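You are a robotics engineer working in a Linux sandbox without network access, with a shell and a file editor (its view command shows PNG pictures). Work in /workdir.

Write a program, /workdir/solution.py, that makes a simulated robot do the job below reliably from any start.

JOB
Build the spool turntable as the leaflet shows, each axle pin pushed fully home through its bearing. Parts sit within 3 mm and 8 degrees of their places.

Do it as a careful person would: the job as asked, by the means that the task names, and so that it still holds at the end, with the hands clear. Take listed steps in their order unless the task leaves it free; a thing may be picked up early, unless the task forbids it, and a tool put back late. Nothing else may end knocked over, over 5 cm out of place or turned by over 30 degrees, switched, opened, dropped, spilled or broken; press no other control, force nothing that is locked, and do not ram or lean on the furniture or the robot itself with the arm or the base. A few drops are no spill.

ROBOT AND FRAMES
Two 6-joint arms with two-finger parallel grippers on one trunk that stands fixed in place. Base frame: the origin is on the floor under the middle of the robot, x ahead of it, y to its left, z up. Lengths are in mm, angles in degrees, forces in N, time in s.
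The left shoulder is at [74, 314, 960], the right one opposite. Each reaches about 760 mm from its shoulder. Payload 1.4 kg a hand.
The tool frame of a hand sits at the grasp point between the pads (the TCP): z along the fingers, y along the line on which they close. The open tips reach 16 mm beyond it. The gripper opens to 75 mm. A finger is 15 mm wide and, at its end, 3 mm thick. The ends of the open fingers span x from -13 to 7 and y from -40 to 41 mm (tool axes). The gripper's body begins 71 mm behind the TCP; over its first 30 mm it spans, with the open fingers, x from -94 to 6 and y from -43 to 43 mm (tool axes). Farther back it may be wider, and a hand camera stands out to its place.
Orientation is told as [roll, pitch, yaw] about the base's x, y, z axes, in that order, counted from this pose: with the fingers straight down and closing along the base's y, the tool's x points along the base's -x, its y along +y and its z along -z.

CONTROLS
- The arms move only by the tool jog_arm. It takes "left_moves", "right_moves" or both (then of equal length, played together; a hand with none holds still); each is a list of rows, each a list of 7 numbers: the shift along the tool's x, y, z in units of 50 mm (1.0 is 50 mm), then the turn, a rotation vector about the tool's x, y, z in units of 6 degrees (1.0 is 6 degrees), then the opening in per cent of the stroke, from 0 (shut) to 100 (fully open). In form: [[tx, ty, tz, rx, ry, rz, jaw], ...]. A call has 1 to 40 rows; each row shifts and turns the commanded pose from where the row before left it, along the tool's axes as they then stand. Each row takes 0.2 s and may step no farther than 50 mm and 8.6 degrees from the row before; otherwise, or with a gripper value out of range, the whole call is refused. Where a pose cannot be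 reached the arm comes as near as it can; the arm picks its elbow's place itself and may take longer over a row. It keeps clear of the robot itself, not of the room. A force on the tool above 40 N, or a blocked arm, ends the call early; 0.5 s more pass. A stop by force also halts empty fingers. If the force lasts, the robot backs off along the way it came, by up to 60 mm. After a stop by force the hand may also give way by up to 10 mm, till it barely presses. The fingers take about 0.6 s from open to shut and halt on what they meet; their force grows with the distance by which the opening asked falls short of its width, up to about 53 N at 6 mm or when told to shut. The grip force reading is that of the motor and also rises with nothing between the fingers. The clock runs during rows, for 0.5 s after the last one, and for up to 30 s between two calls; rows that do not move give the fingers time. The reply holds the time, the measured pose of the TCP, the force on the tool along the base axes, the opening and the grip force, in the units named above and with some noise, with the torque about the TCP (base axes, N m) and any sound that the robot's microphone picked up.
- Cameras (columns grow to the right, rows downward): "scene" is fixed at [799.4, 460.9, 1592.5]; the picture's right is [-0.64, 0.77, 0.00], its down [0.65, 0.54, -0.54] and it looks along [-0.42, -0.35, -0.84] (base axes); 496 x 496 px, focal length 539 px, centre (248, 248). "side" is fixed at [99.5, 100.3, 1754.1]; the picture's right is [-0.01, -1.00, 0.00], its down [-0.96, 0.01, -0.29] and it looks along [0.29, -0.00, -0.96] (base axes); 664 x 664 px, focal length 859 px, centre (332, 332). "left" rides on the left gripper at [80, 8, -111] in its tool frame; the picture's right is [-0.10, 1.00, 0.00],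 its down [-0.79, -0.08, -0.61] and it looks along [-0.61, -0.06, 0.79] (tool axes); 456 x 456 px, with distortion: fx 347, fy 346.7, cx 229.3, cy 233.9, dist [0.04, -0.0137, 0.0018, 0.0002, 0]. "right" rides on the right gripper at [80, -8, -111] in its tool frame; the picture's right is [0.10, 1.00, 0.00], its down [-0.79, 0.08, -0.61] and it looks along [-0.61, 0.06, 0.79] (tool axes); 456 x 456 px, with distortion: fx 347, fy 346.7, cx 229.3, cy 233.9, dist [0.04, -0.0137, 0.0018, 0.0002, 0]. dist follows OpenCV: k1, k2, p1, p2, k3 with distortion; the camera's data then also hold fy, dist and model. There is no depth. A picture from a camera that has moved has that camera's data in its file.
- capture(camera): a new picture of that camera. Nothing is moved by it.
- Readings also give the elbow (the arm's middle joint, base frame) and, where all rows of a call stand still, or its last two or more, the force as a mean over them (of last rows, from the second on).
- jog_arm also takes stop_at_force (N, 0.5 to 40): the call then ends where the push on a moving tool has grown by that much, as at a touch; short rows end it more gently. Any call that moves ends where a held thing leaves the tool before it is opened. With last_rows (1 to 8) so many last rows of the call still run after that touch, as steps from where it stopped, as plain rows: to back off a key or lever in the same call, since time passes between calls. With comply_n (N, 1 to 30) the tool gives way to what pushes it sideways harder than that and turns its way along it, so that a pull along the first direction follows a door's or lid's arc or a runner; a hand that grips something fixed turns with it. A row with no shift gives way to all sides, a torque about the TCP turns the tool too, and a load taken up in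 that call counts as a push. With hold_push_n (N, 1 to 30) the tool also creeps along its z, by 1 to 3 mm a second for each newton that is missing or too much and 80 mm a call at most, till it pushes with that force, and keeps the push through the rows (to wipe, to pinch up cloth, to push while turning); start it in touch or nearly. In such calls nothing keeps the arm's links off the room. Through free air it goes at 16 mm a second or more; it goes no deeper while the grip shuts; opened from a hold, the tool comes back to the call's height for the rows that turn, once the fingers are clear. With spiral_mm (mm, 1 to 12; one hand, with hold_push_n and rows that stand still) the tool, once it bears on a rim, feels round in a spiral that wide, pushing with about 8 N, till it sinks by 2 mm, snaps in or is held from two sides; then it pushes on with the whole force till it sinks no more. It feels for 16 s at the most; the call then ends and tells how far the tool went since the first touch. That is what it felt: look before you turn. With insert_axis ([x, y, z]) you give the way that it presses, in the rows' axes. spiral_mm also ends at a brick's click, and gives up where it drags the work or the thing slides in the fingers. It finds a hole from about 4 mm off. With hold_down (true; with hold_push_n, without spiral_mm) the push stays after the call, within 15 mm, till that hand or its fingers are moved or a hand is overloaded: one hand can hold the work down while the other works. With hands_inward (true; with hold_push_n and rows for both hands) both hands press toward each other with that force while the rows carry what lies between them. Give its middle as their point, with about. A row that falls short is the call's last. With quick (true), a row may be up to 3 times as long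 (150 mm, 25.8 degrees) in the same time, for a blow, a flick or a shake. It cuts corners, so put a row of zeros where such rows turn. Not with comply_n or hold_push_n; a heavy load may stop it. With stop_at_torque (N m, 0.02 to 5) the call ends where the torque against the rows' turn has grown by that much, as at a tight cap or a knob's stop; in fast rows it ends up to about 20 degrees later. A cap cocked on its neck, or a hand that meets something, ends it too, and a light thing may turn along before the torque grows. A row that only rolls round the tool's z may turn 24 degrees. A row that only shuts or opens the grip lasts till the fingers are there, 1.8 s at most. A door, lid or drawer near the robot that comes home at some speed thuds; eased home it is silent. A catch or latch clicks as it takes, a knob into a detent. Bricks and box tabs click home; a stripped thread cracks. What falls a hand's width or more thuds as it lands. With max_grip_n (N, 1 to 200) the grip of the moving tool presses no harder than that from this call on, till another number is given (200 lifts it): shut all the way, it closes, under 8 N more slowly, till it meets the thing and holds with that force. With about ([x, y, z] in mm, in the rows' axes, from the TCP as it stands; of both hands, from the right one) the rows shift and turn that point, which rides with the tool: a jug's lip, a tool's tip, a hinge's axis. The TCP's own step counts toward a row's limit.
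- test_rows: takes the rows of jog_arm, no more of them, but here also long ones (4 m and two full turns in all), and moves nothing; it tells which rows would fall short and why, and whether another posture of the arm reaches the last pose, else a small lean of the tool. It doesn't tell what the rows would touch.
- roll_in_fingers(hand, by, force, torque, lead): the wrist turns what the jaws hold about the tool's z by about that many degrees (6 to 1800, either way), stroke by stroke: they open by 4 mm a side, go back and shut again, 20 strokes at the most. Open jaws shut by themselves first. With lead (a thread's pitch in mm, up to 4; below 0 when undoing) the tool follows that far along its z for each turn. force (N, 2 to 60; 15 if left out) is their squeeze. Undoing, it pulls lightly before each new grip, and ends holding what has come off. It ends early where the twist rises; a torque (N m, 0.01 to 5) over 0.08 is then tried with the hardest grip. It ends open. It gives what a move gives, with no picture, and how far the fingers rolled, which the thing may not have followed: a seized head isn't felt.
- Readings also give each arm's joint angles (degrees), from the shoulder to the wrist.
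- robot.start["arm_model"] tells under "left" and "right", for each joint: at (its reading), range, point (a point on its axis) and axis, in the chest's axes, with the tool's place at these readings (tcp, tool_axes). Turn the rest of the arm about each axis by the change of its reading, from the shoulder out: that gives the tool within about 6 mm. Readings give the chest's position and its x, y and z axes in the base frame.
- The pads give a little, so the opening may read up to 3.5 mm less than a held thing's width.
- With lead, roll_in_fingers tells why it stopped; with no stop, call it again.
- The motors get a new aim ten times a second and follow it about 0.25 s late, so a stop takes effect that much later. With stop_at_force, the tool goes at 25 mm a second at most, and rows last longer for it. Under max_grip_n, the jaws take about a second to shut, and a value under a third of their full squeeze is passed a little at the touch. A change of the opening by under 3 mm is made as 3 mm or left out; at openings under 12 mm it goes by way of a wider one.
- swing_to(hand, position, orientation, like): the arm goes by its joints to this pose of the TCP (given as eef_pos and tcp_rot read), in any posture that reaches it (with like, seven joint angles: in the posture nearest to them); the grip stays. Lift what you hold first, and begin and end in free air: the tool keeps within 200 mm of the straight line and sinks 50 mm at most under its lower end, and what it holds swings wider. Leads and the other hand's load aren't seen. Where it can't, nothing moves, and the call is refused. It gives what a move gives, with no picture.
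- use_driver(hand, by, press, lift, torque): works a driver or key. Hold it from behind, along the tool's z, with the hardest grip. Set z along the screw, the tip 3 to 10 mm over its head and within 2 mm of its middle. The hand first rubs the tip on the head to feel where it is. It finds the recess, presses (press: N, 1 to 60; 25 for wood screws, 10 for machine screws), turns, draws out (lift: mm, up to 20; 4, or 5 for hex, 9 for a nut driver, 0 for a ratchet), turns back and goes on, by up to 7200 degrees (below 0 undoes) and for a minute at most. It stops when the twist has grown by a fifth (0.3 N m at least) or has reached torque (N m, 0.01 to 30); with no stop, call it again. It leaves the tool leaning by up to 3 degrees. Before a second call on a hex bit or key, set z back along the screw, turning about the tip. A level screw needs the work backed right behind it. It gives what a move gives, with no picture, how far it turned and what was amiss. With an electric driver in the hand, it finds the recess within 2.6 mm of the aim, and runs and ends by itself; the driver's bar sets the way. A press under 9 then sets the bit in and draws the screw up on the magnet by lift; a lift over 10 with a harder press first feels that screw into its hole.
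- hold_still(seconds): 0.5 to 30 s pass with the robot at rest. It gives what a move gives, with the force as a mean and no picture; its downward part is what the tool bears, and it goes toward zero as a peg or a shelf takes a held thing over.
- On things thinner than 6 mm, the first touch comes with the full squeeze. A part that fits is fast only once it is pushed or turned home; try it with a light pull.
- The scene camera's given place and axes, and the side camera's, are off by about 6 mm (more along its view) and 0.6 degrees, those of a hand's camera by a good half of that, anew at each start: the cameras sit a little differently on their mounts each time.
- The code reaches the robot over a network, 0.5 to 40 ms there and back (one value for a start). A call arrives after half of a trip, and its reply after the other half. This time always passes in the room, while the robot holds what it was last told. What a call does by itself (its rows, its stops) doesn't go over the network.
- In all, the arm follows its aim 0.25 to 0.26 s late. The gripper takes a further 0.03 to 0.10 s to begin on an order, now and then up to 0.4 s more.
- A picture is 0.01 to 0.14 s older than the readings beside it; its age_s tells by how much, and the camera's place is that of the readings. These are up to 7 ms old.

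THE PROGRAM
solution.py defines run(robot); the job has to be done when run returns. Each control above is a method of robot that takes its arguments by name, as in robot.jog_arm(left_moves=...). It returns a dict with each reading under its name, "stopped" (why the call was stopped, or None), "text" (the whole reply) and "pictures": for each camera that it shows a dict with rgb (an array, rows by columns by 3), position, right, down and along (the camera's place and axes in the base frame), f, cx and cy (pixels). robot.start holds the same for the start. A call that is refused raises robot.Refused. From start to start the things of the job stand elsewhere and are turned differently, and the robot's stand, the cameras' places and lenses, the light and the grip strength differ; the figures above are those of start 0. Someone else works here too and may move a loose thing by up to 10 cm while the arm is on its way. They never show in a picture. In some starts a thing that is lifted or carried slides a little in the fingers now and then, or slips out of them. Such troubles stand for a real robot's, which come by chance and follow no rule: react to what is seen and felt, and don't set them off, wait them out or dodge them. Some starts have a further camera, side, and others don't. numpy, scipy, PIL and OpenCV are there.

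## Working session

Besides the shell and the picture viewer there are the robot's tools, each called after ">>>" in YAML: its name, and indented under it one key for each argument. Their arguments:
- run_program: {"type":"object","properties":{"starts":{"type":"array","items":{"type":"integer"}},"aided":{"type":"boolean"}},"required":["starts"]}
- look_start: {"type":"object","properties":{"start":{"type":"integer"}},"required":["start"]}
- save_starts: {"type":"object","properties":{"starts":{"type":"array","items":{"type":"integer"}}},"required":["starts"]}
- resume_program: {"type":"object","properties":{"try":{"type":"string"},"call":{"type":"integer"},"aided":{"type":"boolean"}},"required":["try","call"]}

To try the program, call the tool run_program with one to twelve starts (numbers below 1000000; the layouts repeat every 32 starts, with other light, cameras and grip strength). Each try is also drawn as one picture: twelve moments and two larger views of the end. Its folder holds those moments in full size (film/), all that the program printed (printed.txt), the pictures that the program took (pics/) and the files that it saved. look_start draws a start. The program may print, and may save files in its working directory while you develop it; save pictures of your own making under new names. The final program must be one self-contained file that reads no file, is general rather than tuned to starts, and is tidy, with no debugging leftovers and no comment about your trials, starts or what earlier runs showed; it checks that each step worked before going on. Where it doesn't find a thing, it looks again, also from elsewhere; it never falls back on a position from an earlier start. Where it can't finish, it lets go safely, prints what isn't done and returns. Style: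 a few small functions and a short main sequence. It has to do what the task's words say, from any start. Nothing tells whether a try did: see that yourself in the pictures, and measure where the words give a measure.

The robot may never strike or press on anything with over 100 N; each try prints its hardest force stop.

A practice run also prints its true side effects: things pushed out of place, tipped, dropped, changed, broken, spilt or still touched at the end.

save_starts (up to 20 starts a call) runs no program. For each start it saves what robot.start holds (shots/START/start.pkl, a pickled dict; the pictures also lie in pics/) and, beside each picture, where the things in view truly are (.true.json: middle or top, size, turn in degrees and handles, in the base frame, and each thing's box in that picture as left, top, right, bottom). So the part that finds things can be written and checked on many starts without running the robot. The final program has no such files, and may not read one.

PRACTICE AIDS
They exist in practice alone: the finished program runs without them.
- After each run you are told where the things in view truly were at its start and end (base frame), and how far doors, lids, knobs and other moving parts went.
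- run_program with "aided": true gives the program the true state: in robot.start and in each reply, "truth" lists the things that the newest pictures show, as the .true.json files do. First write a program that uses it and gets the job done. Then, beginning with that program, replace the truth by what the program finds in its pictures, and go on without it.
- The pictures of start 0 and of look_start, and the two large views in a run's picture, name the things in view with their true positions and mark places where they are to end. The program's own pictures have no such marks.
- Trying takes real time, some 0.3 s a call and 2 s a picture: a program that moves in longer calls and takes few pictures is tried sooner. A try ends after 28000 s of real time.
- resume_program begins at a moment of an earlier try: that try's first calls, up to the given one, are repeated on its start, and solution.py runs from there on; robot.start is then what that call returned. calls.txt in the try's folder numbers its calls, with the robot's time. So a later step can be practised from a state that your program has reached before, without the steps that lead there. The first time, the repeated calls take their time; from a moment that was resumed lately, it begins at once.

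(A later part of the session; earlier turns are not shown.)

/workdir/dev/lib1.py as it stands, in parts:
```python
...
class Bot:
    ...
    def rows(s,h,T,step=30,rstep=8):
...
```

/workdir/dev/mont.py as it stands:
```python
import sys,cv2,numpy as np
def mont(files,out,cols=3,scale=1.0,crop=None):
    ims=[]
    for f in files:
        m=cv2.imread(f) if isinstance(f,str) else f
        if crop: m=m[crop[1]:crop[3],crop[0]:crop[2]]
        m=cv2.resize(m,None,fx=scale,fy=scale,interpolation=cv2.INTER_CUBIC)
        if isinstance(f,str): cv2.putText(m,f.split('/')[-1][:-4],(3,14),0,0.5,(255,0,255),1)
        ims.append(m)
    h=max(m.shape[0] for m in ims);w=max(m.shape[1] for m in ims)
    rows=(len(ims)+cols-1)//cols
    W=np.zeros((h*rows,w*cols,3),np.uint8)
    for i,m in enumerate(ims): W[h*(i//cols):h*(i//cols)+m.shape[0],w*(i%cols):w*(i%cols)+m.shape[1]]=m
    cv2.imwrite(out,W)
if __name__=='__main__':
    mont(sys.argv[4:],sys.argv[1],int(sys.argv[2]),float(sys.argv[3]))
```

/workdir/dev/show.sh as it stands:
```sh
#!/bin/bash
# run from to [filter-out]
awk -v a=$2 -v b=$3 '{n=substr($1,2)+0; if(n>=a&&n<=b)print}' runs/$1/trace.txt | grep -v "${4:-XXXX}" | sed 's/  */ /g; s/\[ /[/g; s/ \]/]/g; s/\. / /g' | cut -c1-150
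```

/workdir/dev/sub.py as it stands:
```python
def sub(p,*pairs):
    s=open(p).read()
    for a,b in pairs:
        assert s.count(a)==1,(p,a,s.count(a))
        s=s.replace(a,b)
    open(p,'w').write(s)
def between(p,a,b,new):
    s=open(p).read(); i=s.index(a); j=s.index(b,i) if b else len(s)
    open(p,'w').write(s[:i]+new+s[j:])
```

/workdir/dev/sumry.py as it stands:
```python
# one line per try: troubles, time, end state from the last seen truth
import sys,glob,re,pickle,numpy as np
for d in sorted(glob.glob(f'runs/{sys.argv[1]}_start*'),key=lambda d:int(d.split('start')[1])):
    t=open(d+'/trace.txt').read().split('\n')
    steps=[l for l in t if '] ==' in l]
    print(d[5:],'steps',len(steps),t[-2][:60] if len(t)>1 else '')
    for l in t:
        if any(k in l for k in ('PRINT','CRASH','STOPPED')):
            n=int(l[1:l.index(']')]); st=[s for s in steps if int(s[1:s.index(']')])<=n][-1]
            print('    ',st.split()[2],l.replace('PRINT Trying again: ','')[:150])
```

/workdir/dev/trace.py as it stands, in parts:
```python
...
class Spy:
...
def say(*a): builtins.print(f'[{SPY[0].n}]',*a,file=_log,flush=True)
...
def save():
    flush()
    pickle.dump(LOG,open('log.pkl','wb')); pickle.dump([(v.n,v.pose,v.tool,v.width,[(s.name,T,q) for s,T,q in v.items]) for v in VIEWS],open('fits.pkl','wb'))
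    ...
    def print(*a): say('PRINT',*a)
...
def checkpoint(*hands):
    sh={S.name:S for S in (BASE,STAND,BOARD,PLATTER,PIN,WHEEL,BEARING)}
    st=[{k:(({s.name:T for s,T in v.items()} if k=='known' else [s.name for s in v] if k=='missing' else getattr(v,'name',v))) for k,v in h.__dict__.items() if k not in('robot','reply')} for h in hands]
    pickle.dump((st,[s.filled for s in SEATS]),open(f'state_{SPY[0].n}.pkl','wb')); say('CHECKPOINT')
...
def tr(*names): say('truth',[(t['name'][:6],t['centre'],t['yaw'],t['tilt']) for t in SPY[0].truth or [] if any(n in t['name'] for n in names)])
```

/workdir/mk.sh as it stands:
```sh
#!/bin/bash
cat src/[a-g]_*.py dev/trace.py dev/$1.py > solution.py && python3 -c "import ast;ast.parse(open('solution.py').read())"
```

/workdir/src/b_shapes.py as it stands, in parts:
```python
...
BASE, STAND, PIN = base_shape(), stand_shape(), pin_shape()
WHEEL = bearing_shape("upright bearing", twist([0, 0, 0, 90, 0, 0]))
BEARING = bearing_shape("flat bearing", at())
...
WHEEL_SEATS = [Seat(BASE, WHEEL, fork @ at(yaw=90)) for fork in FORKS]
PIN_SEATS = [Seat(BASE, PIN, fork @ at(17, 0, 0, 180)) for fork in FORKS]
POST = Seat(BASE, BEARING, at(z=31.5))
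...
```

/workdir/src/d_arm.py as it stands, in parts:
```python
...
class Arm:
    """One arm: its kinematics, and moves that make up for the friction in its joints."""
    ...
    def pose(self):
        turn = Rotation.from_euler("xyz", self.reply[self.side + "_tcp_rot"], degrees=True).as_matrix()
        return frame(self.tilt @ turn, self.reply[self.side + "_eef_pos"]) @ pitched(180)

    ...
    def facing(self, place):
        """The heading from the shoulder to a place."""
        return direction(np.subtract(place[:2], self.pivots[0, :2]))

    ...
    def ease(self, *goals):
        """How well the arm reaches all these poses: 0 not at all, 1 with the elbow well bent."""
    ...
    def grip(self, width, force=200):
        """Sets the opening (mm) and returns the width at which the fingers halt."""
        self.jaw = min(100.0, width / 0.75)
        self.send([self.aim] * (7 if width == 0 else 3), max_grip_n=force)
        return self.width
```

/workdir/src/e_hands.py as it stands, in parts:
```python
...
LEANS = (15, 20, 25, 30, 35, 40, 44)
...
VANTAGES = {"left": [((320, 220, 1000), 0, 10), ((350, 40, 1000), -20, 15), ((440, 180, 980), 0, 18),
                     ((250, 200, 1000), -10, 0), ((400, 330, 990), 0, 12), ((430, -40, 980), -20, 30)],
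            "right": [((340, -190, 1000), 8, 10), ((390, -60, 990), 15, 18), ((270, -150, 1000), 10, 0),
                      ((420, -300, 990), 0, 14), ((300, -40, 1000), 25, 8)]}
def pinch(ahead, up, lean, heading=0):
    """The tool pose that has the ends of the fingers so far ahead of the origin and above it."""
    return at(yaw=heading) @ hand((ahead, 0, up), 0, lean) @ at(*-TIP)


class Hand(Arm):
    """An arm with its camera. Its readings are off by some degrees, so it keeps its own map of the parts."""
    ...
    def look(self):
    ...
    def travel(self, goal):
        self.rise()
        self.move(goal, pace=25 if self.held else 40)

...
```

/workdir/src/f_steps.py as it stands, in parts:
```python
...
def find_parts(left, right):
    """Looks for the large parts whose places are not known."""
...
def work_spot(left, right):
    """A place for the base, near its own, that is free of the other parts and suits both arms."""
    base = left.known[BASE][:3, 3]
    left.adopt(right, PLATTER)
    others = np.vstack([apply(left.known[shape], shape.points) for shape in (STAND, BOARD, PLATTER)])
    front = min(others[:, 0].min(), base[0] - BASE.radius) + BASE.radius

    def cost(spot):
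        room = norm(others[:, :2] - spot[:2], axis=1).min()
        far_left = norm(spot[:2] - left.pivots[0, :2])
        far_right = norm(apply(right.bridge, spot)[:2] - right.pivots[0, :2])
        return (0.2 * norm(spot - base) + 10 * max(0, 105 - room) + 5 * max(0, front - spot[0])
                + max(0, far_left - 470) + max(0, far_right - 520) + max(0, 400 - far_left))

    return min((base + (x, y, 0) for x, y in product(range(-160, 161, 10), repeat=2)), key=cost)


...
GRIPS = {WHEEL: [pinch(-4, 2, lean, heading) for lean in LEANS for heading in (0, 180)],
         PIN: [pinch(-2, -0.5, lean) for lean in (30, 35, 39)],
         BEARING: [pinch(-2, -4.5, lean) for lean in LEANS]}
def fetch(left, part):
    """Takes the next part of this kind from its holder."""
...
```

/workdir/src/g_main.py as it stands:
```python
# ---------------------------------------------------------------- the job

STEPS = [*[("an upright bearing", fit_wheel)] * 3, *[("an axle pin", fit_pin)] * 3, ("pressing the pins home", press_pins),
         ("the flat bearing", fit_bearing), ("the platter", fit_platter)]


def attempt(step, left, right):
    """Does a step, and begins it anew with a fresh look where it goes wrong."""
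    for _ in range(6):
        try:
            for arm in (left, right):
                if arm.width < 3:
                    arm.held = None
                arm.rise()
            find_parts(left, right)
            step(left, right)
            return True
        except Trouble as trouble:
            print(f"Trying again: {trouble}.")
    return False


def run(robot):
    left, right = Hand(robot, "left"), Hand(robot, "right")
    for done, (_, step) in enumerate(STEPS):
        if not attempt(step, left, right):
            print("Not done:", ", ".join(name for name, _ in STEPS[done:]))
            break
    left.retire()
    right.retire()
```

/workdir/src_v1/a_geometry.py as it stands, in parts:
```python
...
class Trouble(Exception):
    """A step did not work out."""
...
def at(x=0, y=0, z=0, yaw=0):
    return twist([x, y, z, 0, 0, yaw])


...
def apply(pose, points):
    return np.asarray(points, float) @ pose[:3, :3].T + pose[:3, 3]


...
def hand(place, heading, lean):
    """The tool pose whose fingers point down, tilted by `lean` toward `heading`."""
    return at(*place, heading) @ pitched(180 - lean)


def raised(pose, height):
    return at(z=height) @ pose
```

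```bash
cd /workdir && python3 dev/sumry.py 020; dev/show.sh 020_start3223 30 90 "nudge" | head -70
```

```text
020_start3208 steps 9 [350] END 742.4
020_start3214 steps 9 [325] END 712.1
020_start3215 steps 9 [370] END 786.7
020_start3216 steps 9 [370] END 778.3
     fit_wheel [12] the base is not where it was.
     fit_wheel [49] the upright bearing did not go into its fork.
     fit_wheel [58] the upright bearing did not go into its fork.
020_start3217 steps 9 [349] END 734.8
     fit_pin [137]    STOPPED jog_arm stopped in row 34 (left hand): the held thing left the tool; the commanded pose is now the measured one
     fit_pin [138] the left arm was stopped: stopped in row 34 (left hand): the held thing left the tool; the commanded pose is now the measured one.
020_start3218 steps 9 [344] END 745.3
020_start3219 steps 4 [121] END 249.2
     fit_pin [118] the left hand cannot reach its work.
     fit_pin [118] the left hand cannot reach its work.
     fit_pin [118] the left hand cannot reach its work.
     fit_pin [118] the left hand cannot reach its work.
     fit_pin [118] the left hand cannot reach its work.
     fit_pin [118] the left hand cannot reach its work.
     fit_pin [118] PRINT Not done: an axle pin, an axle pin, an axle pin, pressing the pins home, the flat bearing, the platter
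020_start3221 steps 9 [364] END 779.1
020_start3222 steps 1 [43] END 107.7
     fit_wheel [12] the left hand did not get into line with the base.
     fit_wheel [36] the left hand cannot reach its work.
     fit_wheel [36] the left hand cannot reach its work.
     fit_wheel [36] the left hand cannot reach its work.
     fit_wheel [36] the left hand cannot reach its work.
     fit_wheel [36] the left hand cannot reach its work.
     fit_wheel [36] PRINT Not done: an upright bearing, an upright bearing, an upright bearing, an axle pin, an axle pin, an axle pin, pressing the pins home, the fl
020_start3223 steps 3 [89] END 193.0
     fit_wheel [86]    STOPPED jog_arm stopped in row 15 (left hand): the held thing left the tool; the commanded pose is now the measured one
     fit_wheel [86] the left arm was stopped: stopped in row 15 (left hand): the held thing left the tool; the commanded pose is now the measured one.
     fit_wheel [86] no upright bearing is left.
     fit_wheel [86] no upright bearing is left.
     fit_wheel [86] no upright bearing is left.
     fit_wheel [86] no upright bearing is left.
     fit_wheel [86] no upright bearing is left.
     fit_wheel [86] PRINT Not done: an upright bearing, an axle pin, an axle pin, an axle pin, pressing the pins home, the flat bearing, the platter
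020_start3224 steps 9 [396] END 838.4
     fit_wheel [113] the upright bearing did not go into its fork.
020_start3225 steps 9 [309] END 665.1
[30] = fetch ['left', 'upright bearing']
[31] grip left 25 -> 24.9 0.2
[33] track bearing stand q0.78 [462.7 348.8 734 0.1 2.4 -65.8] moved [-0.7 4.6 2.2 0.1 2.4 0.7]
[35] track bearing stand q0.79 [464.6 342.9 733.3 0.1 0.1 -65.9] moved [2 -0.5 0.3 0.1 0.1 -0.2]
[37] track bearing stand q0.79 [464.2 343.3 733.2 -0.1 -0 -65.8] moved [-0.6 -0.1 0 -0.1 -0 0.2]
[37] steered [-0.3 0.3 -1.1 0 0 0.] lean 15 j3 104
[38] grip left 0 -> 6.4 53.0
[41] held upright bearing q0.80/0.83 [0.1 0 -16.6 -0 15 -0.] w 6.4
[41] track base q0.80 [401.6 88.4 734.9 -1.7 0.5 28.6] moved [2.5 0.6 -0.8 -1.7 0.5 -0.5]
[43] held upright bearing q0.80/0.80 [0.1 0 -16.6 -0 15 -0.] w 6.4
[43] track base q0.82 [401.3 92 733.6 0 0.1 28.8] moved [0.4 -0.1 -0.3 0 0.1 0.1]
[45] held upright bearing q0.82/0.82 [0.1 0 -16.6 -0 15.1 -0.] w 6.4
[45] track base q0.82 [401 92 733.7 0.1 -0 28.7] moved [-0.4 0.2 -0 0.1 -0 -0.1]
[45] miss [0.1 -0 -0.7 0.5 0.2 -0.2]
[45] steered [0.1 -0 -0.7 0.5 0.2 -0.2] lean 15 j3 114
[47] held upright bearing q0.78/0.78 [0.1 0 -16.7 -0 15.1 -0.] w 6.4
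[47] track base q0.84 [400.6 91.7 733.4 0 -0 28.7] moved [-0.5 0.1 -0.3 0 -0 -0.]
[47] miss [0.3 0.3 -0.3 0.1 -0.1 0.1]
[47] letgo upright bearing [-0.7, 0.2, 0.9]
[48] grip left 22 -> 22.3 0.1
[50] track base q0.81 [401.2 92 734.3 -0.2 -0.2 28.7] moved [0.6 -0.1 0.9 -0.2 -0.2 -0.]
[50] seated q0.92 [0.1 -0.7 -0.2 -1.9 -0 -1.8]
[50] CHECKPOINT
[50] == fit_wheel 105
[50] = fetch ['left', 'upright bearing']
[51] grip left 25 -> 25.5 0.0
[53] track bearing stand q0.78 [464.2 350.9 732.4 0.2 2.2 -65.7] moved [-6.9 3.2 -0.9 0.2 2.2 0.]
[55] track bearing stand q0.76 [465.5 345.6 732.9 0.2 -0.2 -66.1] moved [1.7 -0.7 -0.1 0.2 -0.2 -0.4]
[57] track bearing stand q0.77 [465.6 345.1 732.9 0.1 -0.1 -66.1] moved [0.6 0.1 0.1 0.1 -0.1 -0.]
[57] steered [-0.3 0.6 0.7 0.1 0.2 0.3] lean 15 j3 108
[58] grip left 0 -> 6.4 52.9
[61] held upright bearing q0.58/0.60 [-0.3 0 -18.4 0 14.8 -0.] w 6.4
[61] track base q0.78 [401.3 83.8 735.8 -2 0.7 29.] moved [-3.5 -7.6 1.7 -2 0.6 0.3]
[63] held upright bearing q0.76/0.76 [-0.3 0 -18.5 0 14.8 -0.] w 6.4
[63] track base q0.80 [400.6 87.9 734.8 -0 0 29.2] moved [0 -0.1 -0.1 -0 0 0.2]
[70] held upright bearing q0.75/0.75 [-0.3 0 -18.4 0 14.8 -0.] w 6.4
[70] track base q0.80 [401.2 88.4 734.9 0 -0 29.1] moved [0.7 0.2 0.1 0 -0 -0.]
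[70] miss [-1.2 -0.3 0.5 0.3 0.2 -0.2]
[70] steered [-1.2 -0.3 0.5 0.3 0.2 -0.2] lean 15 j3 99
[72] held upright bearing q0.78/0.78 [-0.4 0 -18.3 -0 14.9 -0.] w 6.4
[72] track base q0.80 [401.6 88.9 734.7 0 -0 29.2] moved [0.6 0.2 -0.2 0 -0 0.1]
[72] miss [0.2 0.3 0.3 0 -0.1 0.1]
[72] letgo upright bearing [0.3, -0.1, -0.5]
[73] grip left 22 -> 22.3 0.1
[75] track base q0.78 [401.7 89.3 735 -0.1 -0 29.3] moved [0.3 0.3 0.4 -0.1 -0 0.]
[75] seated q0.91 [-0.1 0.5 -0.4 1.2 0 -1.5]
[75] CHECKPOINT
[75] == fit_wheel 161
[75] = fetch ['left', 'upright bearing']
[76] grip left 25 -> 25.2 0.1
[78] track bearing stand q0.77 [464.2 354 729.8 -0 2.4 -66.] moved [-8.6 2.4 -3 -0 2.4 0.1]
[80] track bearing stand q0.75 [465.7 348.4 732.2 0.1 0.3 -66.2] moved [1.4 -1 -0.2 0.1 0.3 -0.1]
[83] track bearing stand q0.76 [465.9 348.6 732.4 0.1 -0.1 -66.2] moved [-0.3 0.3 -0.2 0.1 -0.1 -0.]
[83] steered [-0.3 0.2 0.4 0.2 0.2 0.1] lean 15 j3 110
[84] grip left 0 -> 6.4 52.6
[86] STOPPED jog_arm stopped in row 15 (left hand): the held thing left the tool; the commanded pose is now the measured one
[86] PRINT Trying again: the left arm was stopped: stopped in row 15 (left hand): the held thing left the tool; the commanded pose is now the measured
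[86] = fetch ['left', 'upright bearing']
[86] TROUBLE in fetch : no upright bearing is left
[86] PRINT Trying again: no upright bearing is left.
[86] = fetch ['left', 'upright bearing']
[86] TROUBLE in fetch : no upright bearing is left
[86] PRINT Trying again: no upright bearing is left.
[86] = fetch ['left', 'upright bearing']
[86] TROUBLE in fetch : no upright bearing is left
[86] PRINT Trying again: no upright bearing is left.
[86] = fetch ['left', 'upright bearing']
[86] TROUBLE in fetch : no upright bearing is left
[86] PRINT Trying again: no upright bearing is left.
[86] = fetch ['left', 'upright bearing']
```

```bash
cd /workdir && dev/show.sh 020_start3222 0 37 "XX" | head -60; echo; dev/show.sh 020_start3216 0 60 "nudge\|held" | head -70
```

```text
[0] CHECKPOINT
[0] == fit_wheel 0
[3] discover platter [535.2 -277.2 731.5 -0.8 -1.3 0.1]
[3] discover base [485.1 -37.7 728.3 0.6 -0.3 58.3]
[6] discover base [495.5 -43.8 730.6 1 3.8 60.4]
[6] discover bearing stand [620.2 240.2 728.2 1.1 0.4 -81.2]
[6] discover pin board [468.3 148.6 725.8 -0.8 -0.1 -89.9]
[7] = shift_base ['left', array([0., 0., 0.]), np.float64(-37.0)]
[8] grip left 34 -> 33.9 0.1
[10] track base q0.75 [488.3 -41.4 726.9 0.7 1 59.4] moved [-19.1 11.9 0.3 0.7 1 -1.]
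[12] track base q0.71 [560.2 -90.4 726.7 0.1 -0.1 60.2] moved [-7.3 -85.6 0.2 0.1 -0.1 0.9]
[12] TROUBLE in steer : the left hand did not get into line with the base
[12] PRINT Trying again: the left hand did not get into line with the base.
[14] = shift_base ['right', array([-50., 60., 0.]), np.float64(-36.0)]
[15] grip right 34 -> 34.6 0.1
[17] track base q0.75 [560.8 -95.9 731.6 -0.1 0 58.9] moved [17.9 -17.2 3.7 -0.1 0 0.7]
[19] track base q0.76 [561.2 -96.9 731.7 0 0.1 58.8] moved [-0.6 -1.1 0.1 0 0.1 -0.1]
[20] nudge from [-0.4 -0.2 1.3 0 0.2 -0.]
[20] nudged to [-0.4 -0.2 1.3 0 0.2 -0.]
[21] track base q0.75 [561.6 -97.8 731.7 -0.1 0.1 58.7] moved [-0.7 -0.7 0 -0.1 0.1 -0.2]
[21] steered [0.9 1.1 -1.3 0.1 -0.2 0.2] lean 15 j3 44
[22] grip right 0 -> 14.1 21.6
[24] grip right 34 -> 33.9 0.1
[26] track base q0.77 [507.7 -38.7 732.6 0 0.1 22.3] moved [0.7 0.9 0.6 -0 -0.9 -0.2]
[27] = fetch ['left', 'upright bearing']
[28] grip left 25 -> 25.0 0.1
[30] track bearing stand q0.66 [626.8 217.4 726.3 1.5 -1.4 -82.7] moved [21.6 8.1 3.6 1.5 -1.4 -1.5]
[32] track bearing stand q0.70 [622.7 219.6 726.2 0 0.1 -82.7] moved [-0.2 -1.1 0.1 0 0.1 -0.]
[33] nudge from [-1 -0.1 -0.7 0.1 0.2 -0.]
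[33] nudged to [-1 -0.1 -0.7 0.1 0.2 -0.]
[34] track bearing stand q0.70 [622.5 219.4 726 0.2 0.1 -82.7] moved [0.1 -0.1 -0.1 0.2 0.1 -0.]
[34] steered [1.2 0.3 0.9 -0.1 -0 0.] lean 30 j3 59
[35] grip left 0 -> 6.1 56.2
[36] PRINT Trying again: the left hand cannot reach its work.
[36] PRINT Trying again: the left hand cannot reach its work.
[36] PRINT Trying again: the left hand cannot reach its work.
[36] PRINT Trying again: the left hand cannot reach its work.
[36] PRINT Trying again: the left hand cannot reach its work.
[36] PRINT Not done: an upright bearing, an upright bearing, an upright bearing, an axle pin, an axle pin, an axle pin, pressing the pins home, the fl

[0] CHECKPOINT
[0] == fit_wheel 0
[3] discover platter [455.4 -107.1 723.2 -0.5 0.5 -0.7]
[3] discover base None
[5] discover base [432.9 125.3 729.3 0 0.1 96.]
[8] discover base [420 136.5 721.2 2.5 -0.9 97.3]
[8] discover bearing stand [500.9 369 727.3 0.2 -0.2 -70.1]
[8] discover pin board [372.1 392.6 728.3 -0.8 1.5 -79.]
[9] = shift_base ['left', array([-30., -40., 0.]), np.float64(52.0)]
[10] grip left 34 -> 34.3 0.1
[12] track base q0.09 [383.3 83.4 726.9 1.3 -0.6 98.2] moved [-43.8 54.8 0.2 1.3 -0.6 0.9]
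[12] TROUBLE in shift_base : the base is not where it was
[12] PRINT Trying again: the base is not where it was.
[15] discover base [367 81.2 730.8 -0.7 1.2 97.6]
[16] = shift_base ['left', array([30., -10., 0.]), np.float64(49.0)]
[17] grip left 34 -> 34.3 0.1
[19] track base q0.75 [360.3 88.4 728.4 -0.1 -0.6 97.3] moved [2.2 2.5 0.9 -0.1 -0.6 -0.3]
[21] track base q0.78 [359.9 87.3 728.7 -0.1 -0 97.4] moved [-0 0.4 0.3 -0.1 -0 0.]
[23] track base q0.78 [359.6 87.1 728.5 -0 -0 97.4] moved [-0.1 0.2 -0.1 -0 -0 0.]
[23] steered [-0.2 -0.4 -0.3 -0.1 -0.1 -0.2] lean 15 j3 111
[24] grip left 0 -> 13.6 20.5
[26] grip left 34 -> 34.3 0.0
[28] track base q0.76 [387.2 78.1 728.7 0.2 0.4 145.6] moved [-0.9 0.9 -0.1 0.5 0.9 -0.3]
[29] = fetch ['left', 'upright bearing']
[30] grip left 25 -> 25.5 0.0
[32] track bearing stand q0.74 [504.3 359.2 726.8 -1.2 -0.9 -69.7] moved [11.3 0.6 -0.1 -1.2 -0.9 0.4]
[34] track bearing stand q0.73 [504.4 361.2 727.5 -0 0.1 -69.6] moved [-0.2 -1.2 0.4 -0 0.1 0.2]
[36] track bearing stand q0.70 [504.7 360.7 727.4 0 0 -69.6] moved [0.5 0.1 -0.1 0 0 0.]
[36] steered [-0.3 0.5 0.3 0 0.2 -0.3] lean 15 j3 81
[37] grip left 0 -> 6.5 53.7
[40] track base q0.76 [388.3 85.3 728.4 -1.9 -0.5 145.7] moved [2.5 -6.2 -0.3 -1.9 -0.5 0.1]
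[42] track base q0.79 [386.2 80.8 729.3 -0.1 -0 145.5] moved [0.1 1.1 0.5 -0.1 -0 -0.2]
[47] track base q0.78 [386.5 81.1 729.4 -0 0 145.6] moved [-0 -0.6 0.1 -0 0 0.1]
[47] miss [-0 0 -0.1 -0.1 0.1 -0.8]
[47] steered [-0 0 -0.1 -0.1 0.1 -0.8] lean 15 j3 109
[49] track base q0.80 [386.6 81.2 728.8 -0 0 145.6] moved [-0 -0.1 -0.5 -0 0 0.]
[49] miss [-0 -1.5 9.6 -0.5 0.1 0.6]
[49] PRINT Trying again: the upright bearing did not go into its fork.
[52] track base q0.76 [387.3 81.7 729.1 0 0.1 145.6] moved [-0.3 -0.8 0.3 0 0.1 0.]
[54] track base q0.78 [386.5 81.6 729.2 -0 -0.1 145.7] moved [0.3 0.7 0.1 -0 -0.1 0.]
[56] track base q0.78 [386.4 81.4 729.3 -0.1 0 145.6] moved [0.1 0.2 0.1 -0.1 0 -0.1]
[56] miss [-0.4 -0 -0.2 -0.2 0.1 0.2]
[56] steered [-0.4 -0 -0.2 -0.2 0.1 0.2] lean 15 j3 109
[58] track base q0.80 [386.6 81.1 729.3 0 -0 145.6] moved [-0.4 0 -0 0 -0 0.]
[58] miss [0.3 -2.2 9.6 -0.5 -0 0.2]
[58] PRINT Trying again: the upright bearing did not go into its fork.
```

View /workdir/runs/020_start3223/film.png

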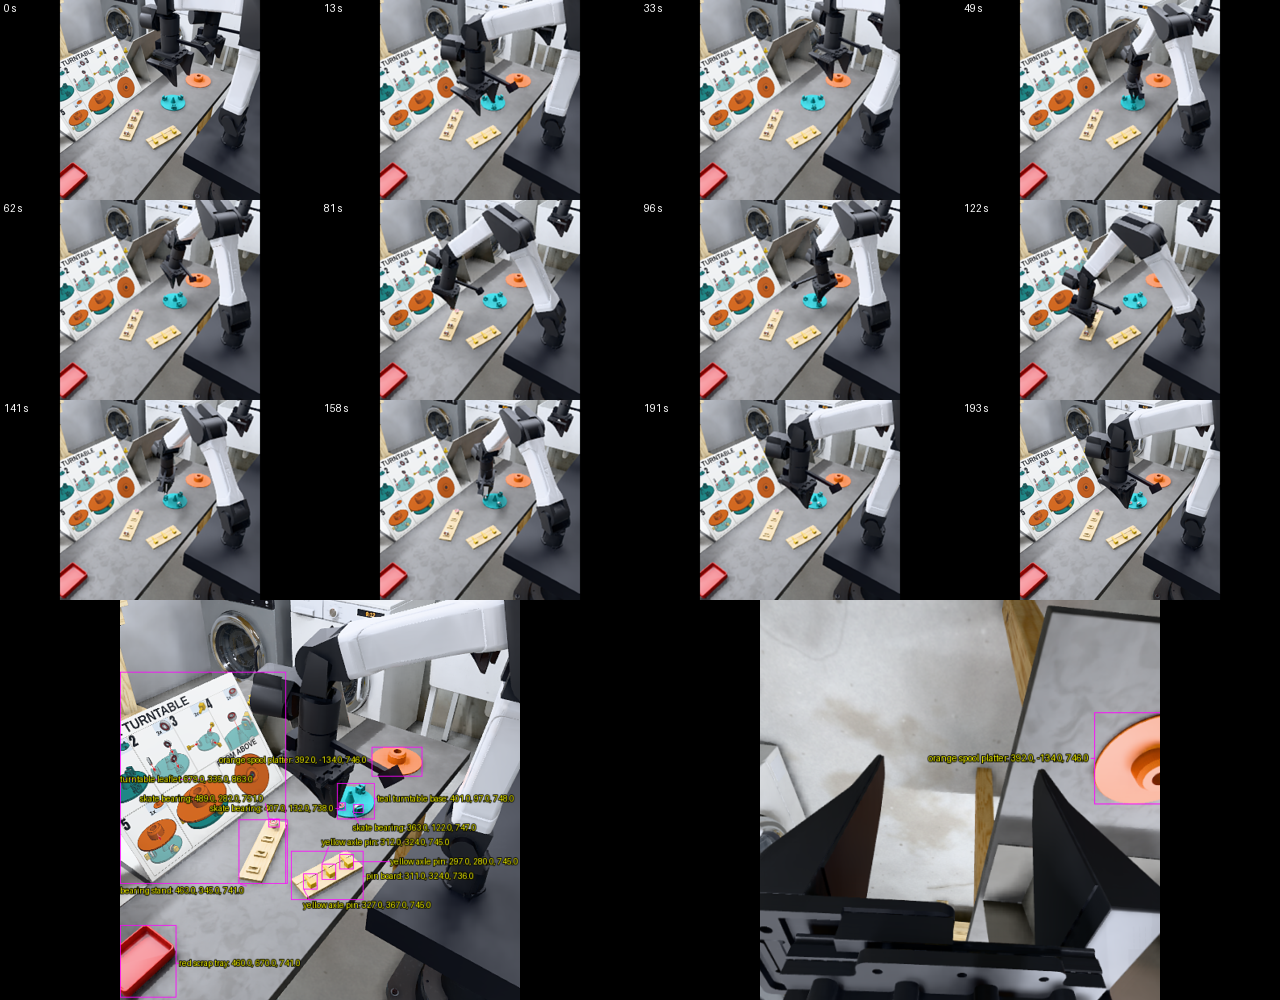

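```bash
cd /workdir && dev/show.sh 020_start3216 40 75 "track" | head -50; echo; dev/show.sh 020_start3224 95 125 "track" | head -40; grep -h -B6 "letgo upright" runs/0{19,20}_*/trace.txt | grep -A0 "miss" | awk 'NR%1==0' | sed 's/.*miss//' | tr -d '[]' | awk '{print $2}' | sort -n | tr '\n' ' '
```

```text
[40] held upright bearing q0.71/0.74 [-0.5 -0 -17.7 -0 14.9 0.] w 6.5
[42] held upright bearing q0.81/0.81 [-0.4 -0 -17.8 -0 14.9 -0.] w 6.5
[43] nudge from [-0.4 -2.1 -0.7 -0.3 0.1 0.]
[46] nudged to [0.5 -0 0 0.1 -0.1 0.7]
[47] held upright bearing q0.62/0.62 [-0.5 -0 -17.8 -0 14.9 0.] w 6.5
[47] miss [-0 0 -0.1 -0.1 0.1 -0.8]
[47] steered [-0 0 -0.1 -0.1 0.1 -0.8] lean 15 j3 109
[49] held upright bearing q0.82/0.82 [-0.5 -0 -17.8 -0 14.9 -0.] w 6.5
[49] miss [-0 -1.5 9.6 -0.5 0.1 0.6]
[49] PRINT Trying again: the upright bearing did not go into its fork.
[52] held upright bearing q0.76/0.76 [-0.5 -0 -17.8 -0 14.9 0.] w 6.5
[54] held upright bearing q0.78/0.78 [-0.5 -0 -17.9 -0 14.9 -0.] w 6.5
[54] nudge from [0.3 0.7 -3.7 0.1 -0.1 0.3]
[55] nudged to [0.2 0.1 0.2 0.2 -0.2 -0.1]
[56] held upright bearing q0.64/0.64 [-0.5 -0 -17.8 -0 14.9 0.] w 6.5
[56] miss [-0.4 -0 -0.2 -0.2 0.1 0.2]
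[56] steered [-0.4 -0 -0.2 -0.2 0.1 0.2] lean 15 j3 109
[58] held upright bearing q0.77/0.77 [-0.4 0 -17.8 -0 14.9 -0.] w 6.5
[58] miss [0.3 -2.2 9.6 -0.5 -0 0.2]
[58] PRINT Trying again: the upright bearing did not go into its fork.
[61] held upright bearing q0.80/0.82 [-0.5 -0 -17.7 -0 14.9 0.] w 6.5
[63] held upright bearing q0.85/0.85 [-0.4 -0 -17.8 -0 14.9 -0.] w 6.5
[64] nudge from [-0.2 0.4 1.5 0.2 -0 0.2]
[64] nudged to [-0.2 0.4 1.5 0.2 -0 0.2]
[65] held upright bearing q0.80/0.80 [-0.5 0 -17.9 -0 14.9 -0.] w 6.5
[65] miss [0.2 -0.5 -1.5 -0.2 -0 -0.1]
[65] steered [0.2 -0.5 -1.5 -0.2 -0 -0.1] lean 15 j3 109
[67] held upright bearing q0.63/0.63 [-0.5 -0 -17.8 0 14.9 0.] w 6.5
[67] miss [0.1 0.2 0.1 0.1 -0 -0.1]
[67] letgo upright bearing [0.6, -0.4, -0.1]
[68] grip left 22 -> 22.4 0.0
[70] seated q0.96 [-0 -0.6 -0.3 -1.6 0 -1.3]
[70] CHECKPOINT
[70] == fit_wheel 148
[70] = fetch ['left', 'upright bearing']
[71] grip left 25 -> 25.2 0.1

[95] nudge from [-0.5 0.7 -0.6 0.1 0.4 -0.]
[101] nudged to [-0.1 1 -2.5 0.2 0.1 -0.1]
[102] held upright bearing q0.74/0.74 [-1.3 -0 -18.1 -0 15.1 -0.] w 6.2
[102] nudge from [0 1.2 -2.4 0.3 0.1 -0.1]
[105] nudged to [0.6 0 0.4 0.2 -0.3 -0.2]
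[106] held upright bearing q0.64/0.64 [-1.4 -0 -18.1 -0 15.1 -0.] w 6.2
[106] nudge from [1.3 0.7 0.3 0.1 -0.3 -0.]
[110] nudged to [-0.7 -0.3 0.6 -0.4 -0.1 0.4]
[111] held upright bearing q0.64/0.64 [-1.4 -0 -18.1 -0 15.1 -0.] w 6.2
[111] miss [0.4 -0.1 -1 0.3 0.1 -0.5]
[111] steered [0.4 -0.1 -1 0.3 0.1 -0.5] lean 15 j3 87
[113] held upright bearing q0.69/0.69 [-1.4 -0 -18.1 -0 15.1 0.] w 6.2
[113] miss [3.5 -0.3 2.9 -0.2 -0.3 0.1]
[113] PRINT Trying again: the upright bearing did not go into its fork.
[116] held upright bearing q0.80/0.82 [-1.4 -0 -18.1 -0 15.1 -0.] w 6.2
[118] held upright bearing q0.83/0.83 [-1.4 -0 -18.1 -0 15.1 -0.] w 6.2
[119] nudge from [-0.7 0.2 -1.1 0.1 0.2 0.1]
[119] nudged to [-0.7 0.2 -1.1 0.1 0.2 0.1]
[120] held upright bearing q0.81/0.81 [-1.4 -0 -18.1 -0 15.1 -0.] w 6.2
[120] miss [0.7 0 1.1 -0.1 -0.2 0.]
[120] steered [0.7 0 1.1 -0.1 -0.2 0.] lean 15 j3 87
[122] held upright bearing q0.65/0.65 [-1.6 -0 -18 -0 15.2 0.] w 6.2
[122] miss [-1.7 0.5 0.4 0.1 0.3 -0.]
[122] letgo upright bearing [1.0, 0.3, 0.1]
[123] grip left 22 -> 22.3 0.1
[125] seated q0.96 [-0 0.1 -0.2 -0.6 -0 -2.]
[125] CHECKPOINT
[125] == fit_pin 260
[125] = fetch ['left', 'pin']
-0.6 -0.6 -0.6 -0.5 -0.5 -0.5 -0.5 -0.4 -0.4 -0.4 -0.4 -0.4 -0.4 -0.4 -0.4 -0.4 -0.4 -0.4 -0.3 -0.3 -0.3 -0.3 -0.3 -0.3 -0.3 -0.3 -0.3 -0.3 -0.2 -0.2 -0.2 -0.2 -0.2 -0.2 -0.2 -0.2 -0.1 -0.1 -0.1 -0.1 -0.1 -0.1 -0.1 -0.1 -0.1                                                                                                                      -0. -0. -0. -0. 0. 0. 0. 0. 0.1 0.1 0.1 0.1 0.1 0.1 0.1 0.2 0.2 0.2 0.2 0.2 0.2 0.2 0.2 0.2 0.2 0.2 0.2 0.2 0.2 0.3 0.3 0.3 0.3 0.3 0.3 0.3 0.3 0.3 0.3 0.3 0.3 0.3 0.3 0.4 0.4 0.4 0.4 0.4 0.4 0.4 0.4 0.4 0.4 0.4 0.5 0.5 0.5 0.5 0.5 0.5 0.5 0.5 0.5 0.5 0.5 0.5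 0.6 0.6 0.6 0.6 0.6 0.6 0.6 
```

```bash
cd /workdir && cat > /tmp/t.py <<'E'
exec(open('dev/dv.py').read())
L=pickle.load(open('runs/020_start3219/log.pkl','rb'))
class R: start=L[0][1]
h=Hand(R,'left'); print(h.limits.T, h.pivots[0])
for x,y in ((298,223),(301,269),(303,315),(260,250),(280,300),(320,250)):
    print(x,y,[(l,[round(h.ease(raised(at(x,y,745,-3)@pinch(-2,-.5,l),z)),2) for z in (0,30,60)]) for l in (10,15,20,25,30)])
print('wheel near fork / side forks')
for r in (480,500,520,540,560,580,600):
    B=at(60,300,730,-40)@at(r)
    out=[]
    for th in (180,60,90,120,150):
        F=B@at(yaw=th)@at(46,0,17)
        out.append((th,round(max(h.ease(*[raised(F@pinch(-4,2,l,hd),z) for z in (0,60)]) for l in LEANS for hd in (90,-90)),2)))
    print(r,out)
E
python3 /tmp/t.py
```

```text
[[-148.  -88.    2.  -88.    2. -118.]
 [ 173.  118.  175.   88.  178.  118.]] [ 59.9 300.1 919.2]
298 223 [(10, [1.0, 1.0, 1.0]), (15, [1.0, 1.0, 1.0]), (20, [1.0, 1.0, 1.0]), (25, [1.0, 1.0, 1.0]), (30, [0, 1.0, 1.0])]
301 269 [(10, [1.0, 1.0, 1.0]), (15, [1.0, 1.0, 1.0]), (20, [1.0, 1.0, 1.0]), (25, [1.0, 1.0, 1.0]), (30, [0, 0, 1.0])]
303 315 [(10, [1.0, 1.0, 1.0]), (15, [1.0, 1.0, 1.0]), (20, [1.0, 1.0, 1.0]), (25, [1.0, 1.0, 1.0]), (30, [0, 0, 1.0])]
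260 250 [(10, [1.0, 1.0, 1.0]), (15, [1.0, 1.0, 1.0]), (20, [0, 1.0, 1.0]), (25, [0, 0, 1.0]), (30, [0, 0, 0])]
280 300 [(10, [1.0, 1.0, 1.0]), (15, [1.0, 1.0, 1.0]), (20, [1.0, 1.0, 1.0]), (25, [0, 0, 1.0]), (30, [0, 0, 0])]
320 250 [(10, [1.0, 1.0, 1.0]), (15, [1.0, 1.0, 1.0]), (20, [1.0, 1.0, 1.0]), (25, [1.0, 1.0, 1.0]), (30, [1.0, 1.0, 1.0])]
wheel near fork / side forks
480 [(180, 1.0), (60, 1.0), (90, 1.0), (120, 1.0), (150, 1.0)]
500 [(180, 1.0), (60, 1.0), (90, 1.0), (120, 1.0), (150, 1.0)]
520 [(180, 1.0), (60, 1.0), (90, 1.0), (120, 1.0), (150, 1.0)]
540 [(180, 1.0), (60, 1.0), (90, 1.0), (120, 1.0), (150, 1.0)]
560 [(180, np.float64(0.7)), (60, 1.0), (90, 1.0), (120, 1.0), (150, 1.0)]
580 [(180, 0), (60, 1.0), (90, 1.0), (120, 1.0), (150, 1.0)]
600 [(180, 0), (60, np.float64(0.99)), (90, 1.0), (120, 1.0), (150, 1.0)]
```

```bash
cd /workdir && cat > /tmp/e.py <<'E'
exec(open('dev/sub.py').read())
sub('src/f_steps.py',
("front = min(others[:, 0].min(), base[0] - BASE.radius) + BASE.radius","front = min(others[:, 0].min(), base[0] - BASE.radius) + BASE.radius / 2    # so far the table surely reaches"),
("PIN: [pinch(-2, -0.5, lean) for lean in (30, 35, 39)],","PIN: [pinch(min(-2, lean / 7 - 6), -0.5, lean) for lean in (30, 35, 39, 25, 20, 15)],"))
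sub('src/g_main.py',("for _ in range(6):","for _ in range(8):"))
E
python3 /tmp/e.py
cat > dev/drop.py <<'E'
# dev: lets the held part go in mid-move, as a slip would
DROP={'at':None}
_send=Arm.send
def send(self,aims,**o):
    if DROP['at'] is None or not getattr(self,'held',None) or o or len(aims)<7: return _send(self,aims,**o)
    if DROP.get('skip',0)>0: DROP['skip']-=1; return _send(self,aims,**o)
    k=max(3,int((len(aims)-5)*DROP['at'])); DROP['at']=None
    real=self.robot; jaw=min(100,(self.width+9)/.75)
    class R:
        def jog_arm(s,**kw):
            (key,rows),=kw.items()
            for r in rows[-2:]: r[6]=jaw
            return real.jog_arm(**{key:rows})
    self.robot=R()
    try: _send(self,aims[:k+2][:38])
    finally: self.robot=real
    _send(self,[self.aim]*4); say('INJECTED DROP of',self.held.name,'at',self.pose[:3,3].round())
    raise Trouble('injected drop')
Arm.send=send
E
cat > dev/m2.py <<'E'
exec(DROPSRC) if 0 else None
def run(robot):
    robot=Spy(robot); rng=np.random.default_rng(int(robot.start['left_eef_pos'][0]*10))
    try:
        left,right=Hand(robot,'left'),Hand(robot,'right')
        find_parts(left,right)
        for part,seats in ((WHEEL,WHEEL_SEATS),(PIN,PIN_SEATS),(BEARING,[POST])):
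            for seat in seats:
                try:
                    find_parts(left,right)
                    fetch(left,part)
                    B=left.known[BASE]
                    goal=hand(apply(B@seat.pose,(0,0,80)),left.facing(B[:3,3]),15)
                    DROP['at']=rng.uniform(.15,1); left.travel(goal)
                except Trouble as e: say('trouble',e)
                left.held=None; p=left.pose[:3,3]
                left.grip(75); left.travel(hand((p[0]-30,p[1],880),left.facing(p),5)); left.look(); tr('skate','axle')
        for v in VANTAGES['left'][:4]: left.travel(hand(*v)); left.look()
        robot.capture(camera='scene'); tr('skate','axle'); checkpoint(left,right); say('END')
    except Exception:
        import traceback; say('CRASH',traceback.format_exc()); raise
    finally: save()
E
sed -i 1d dev/m2.py; sed -i 's#dev/trace.py dev/\$1.py#dev/trace.py dev/drop.py dev/$1.py#' mk.sh; ./mk.sh m2
```

```text
(no output)
```

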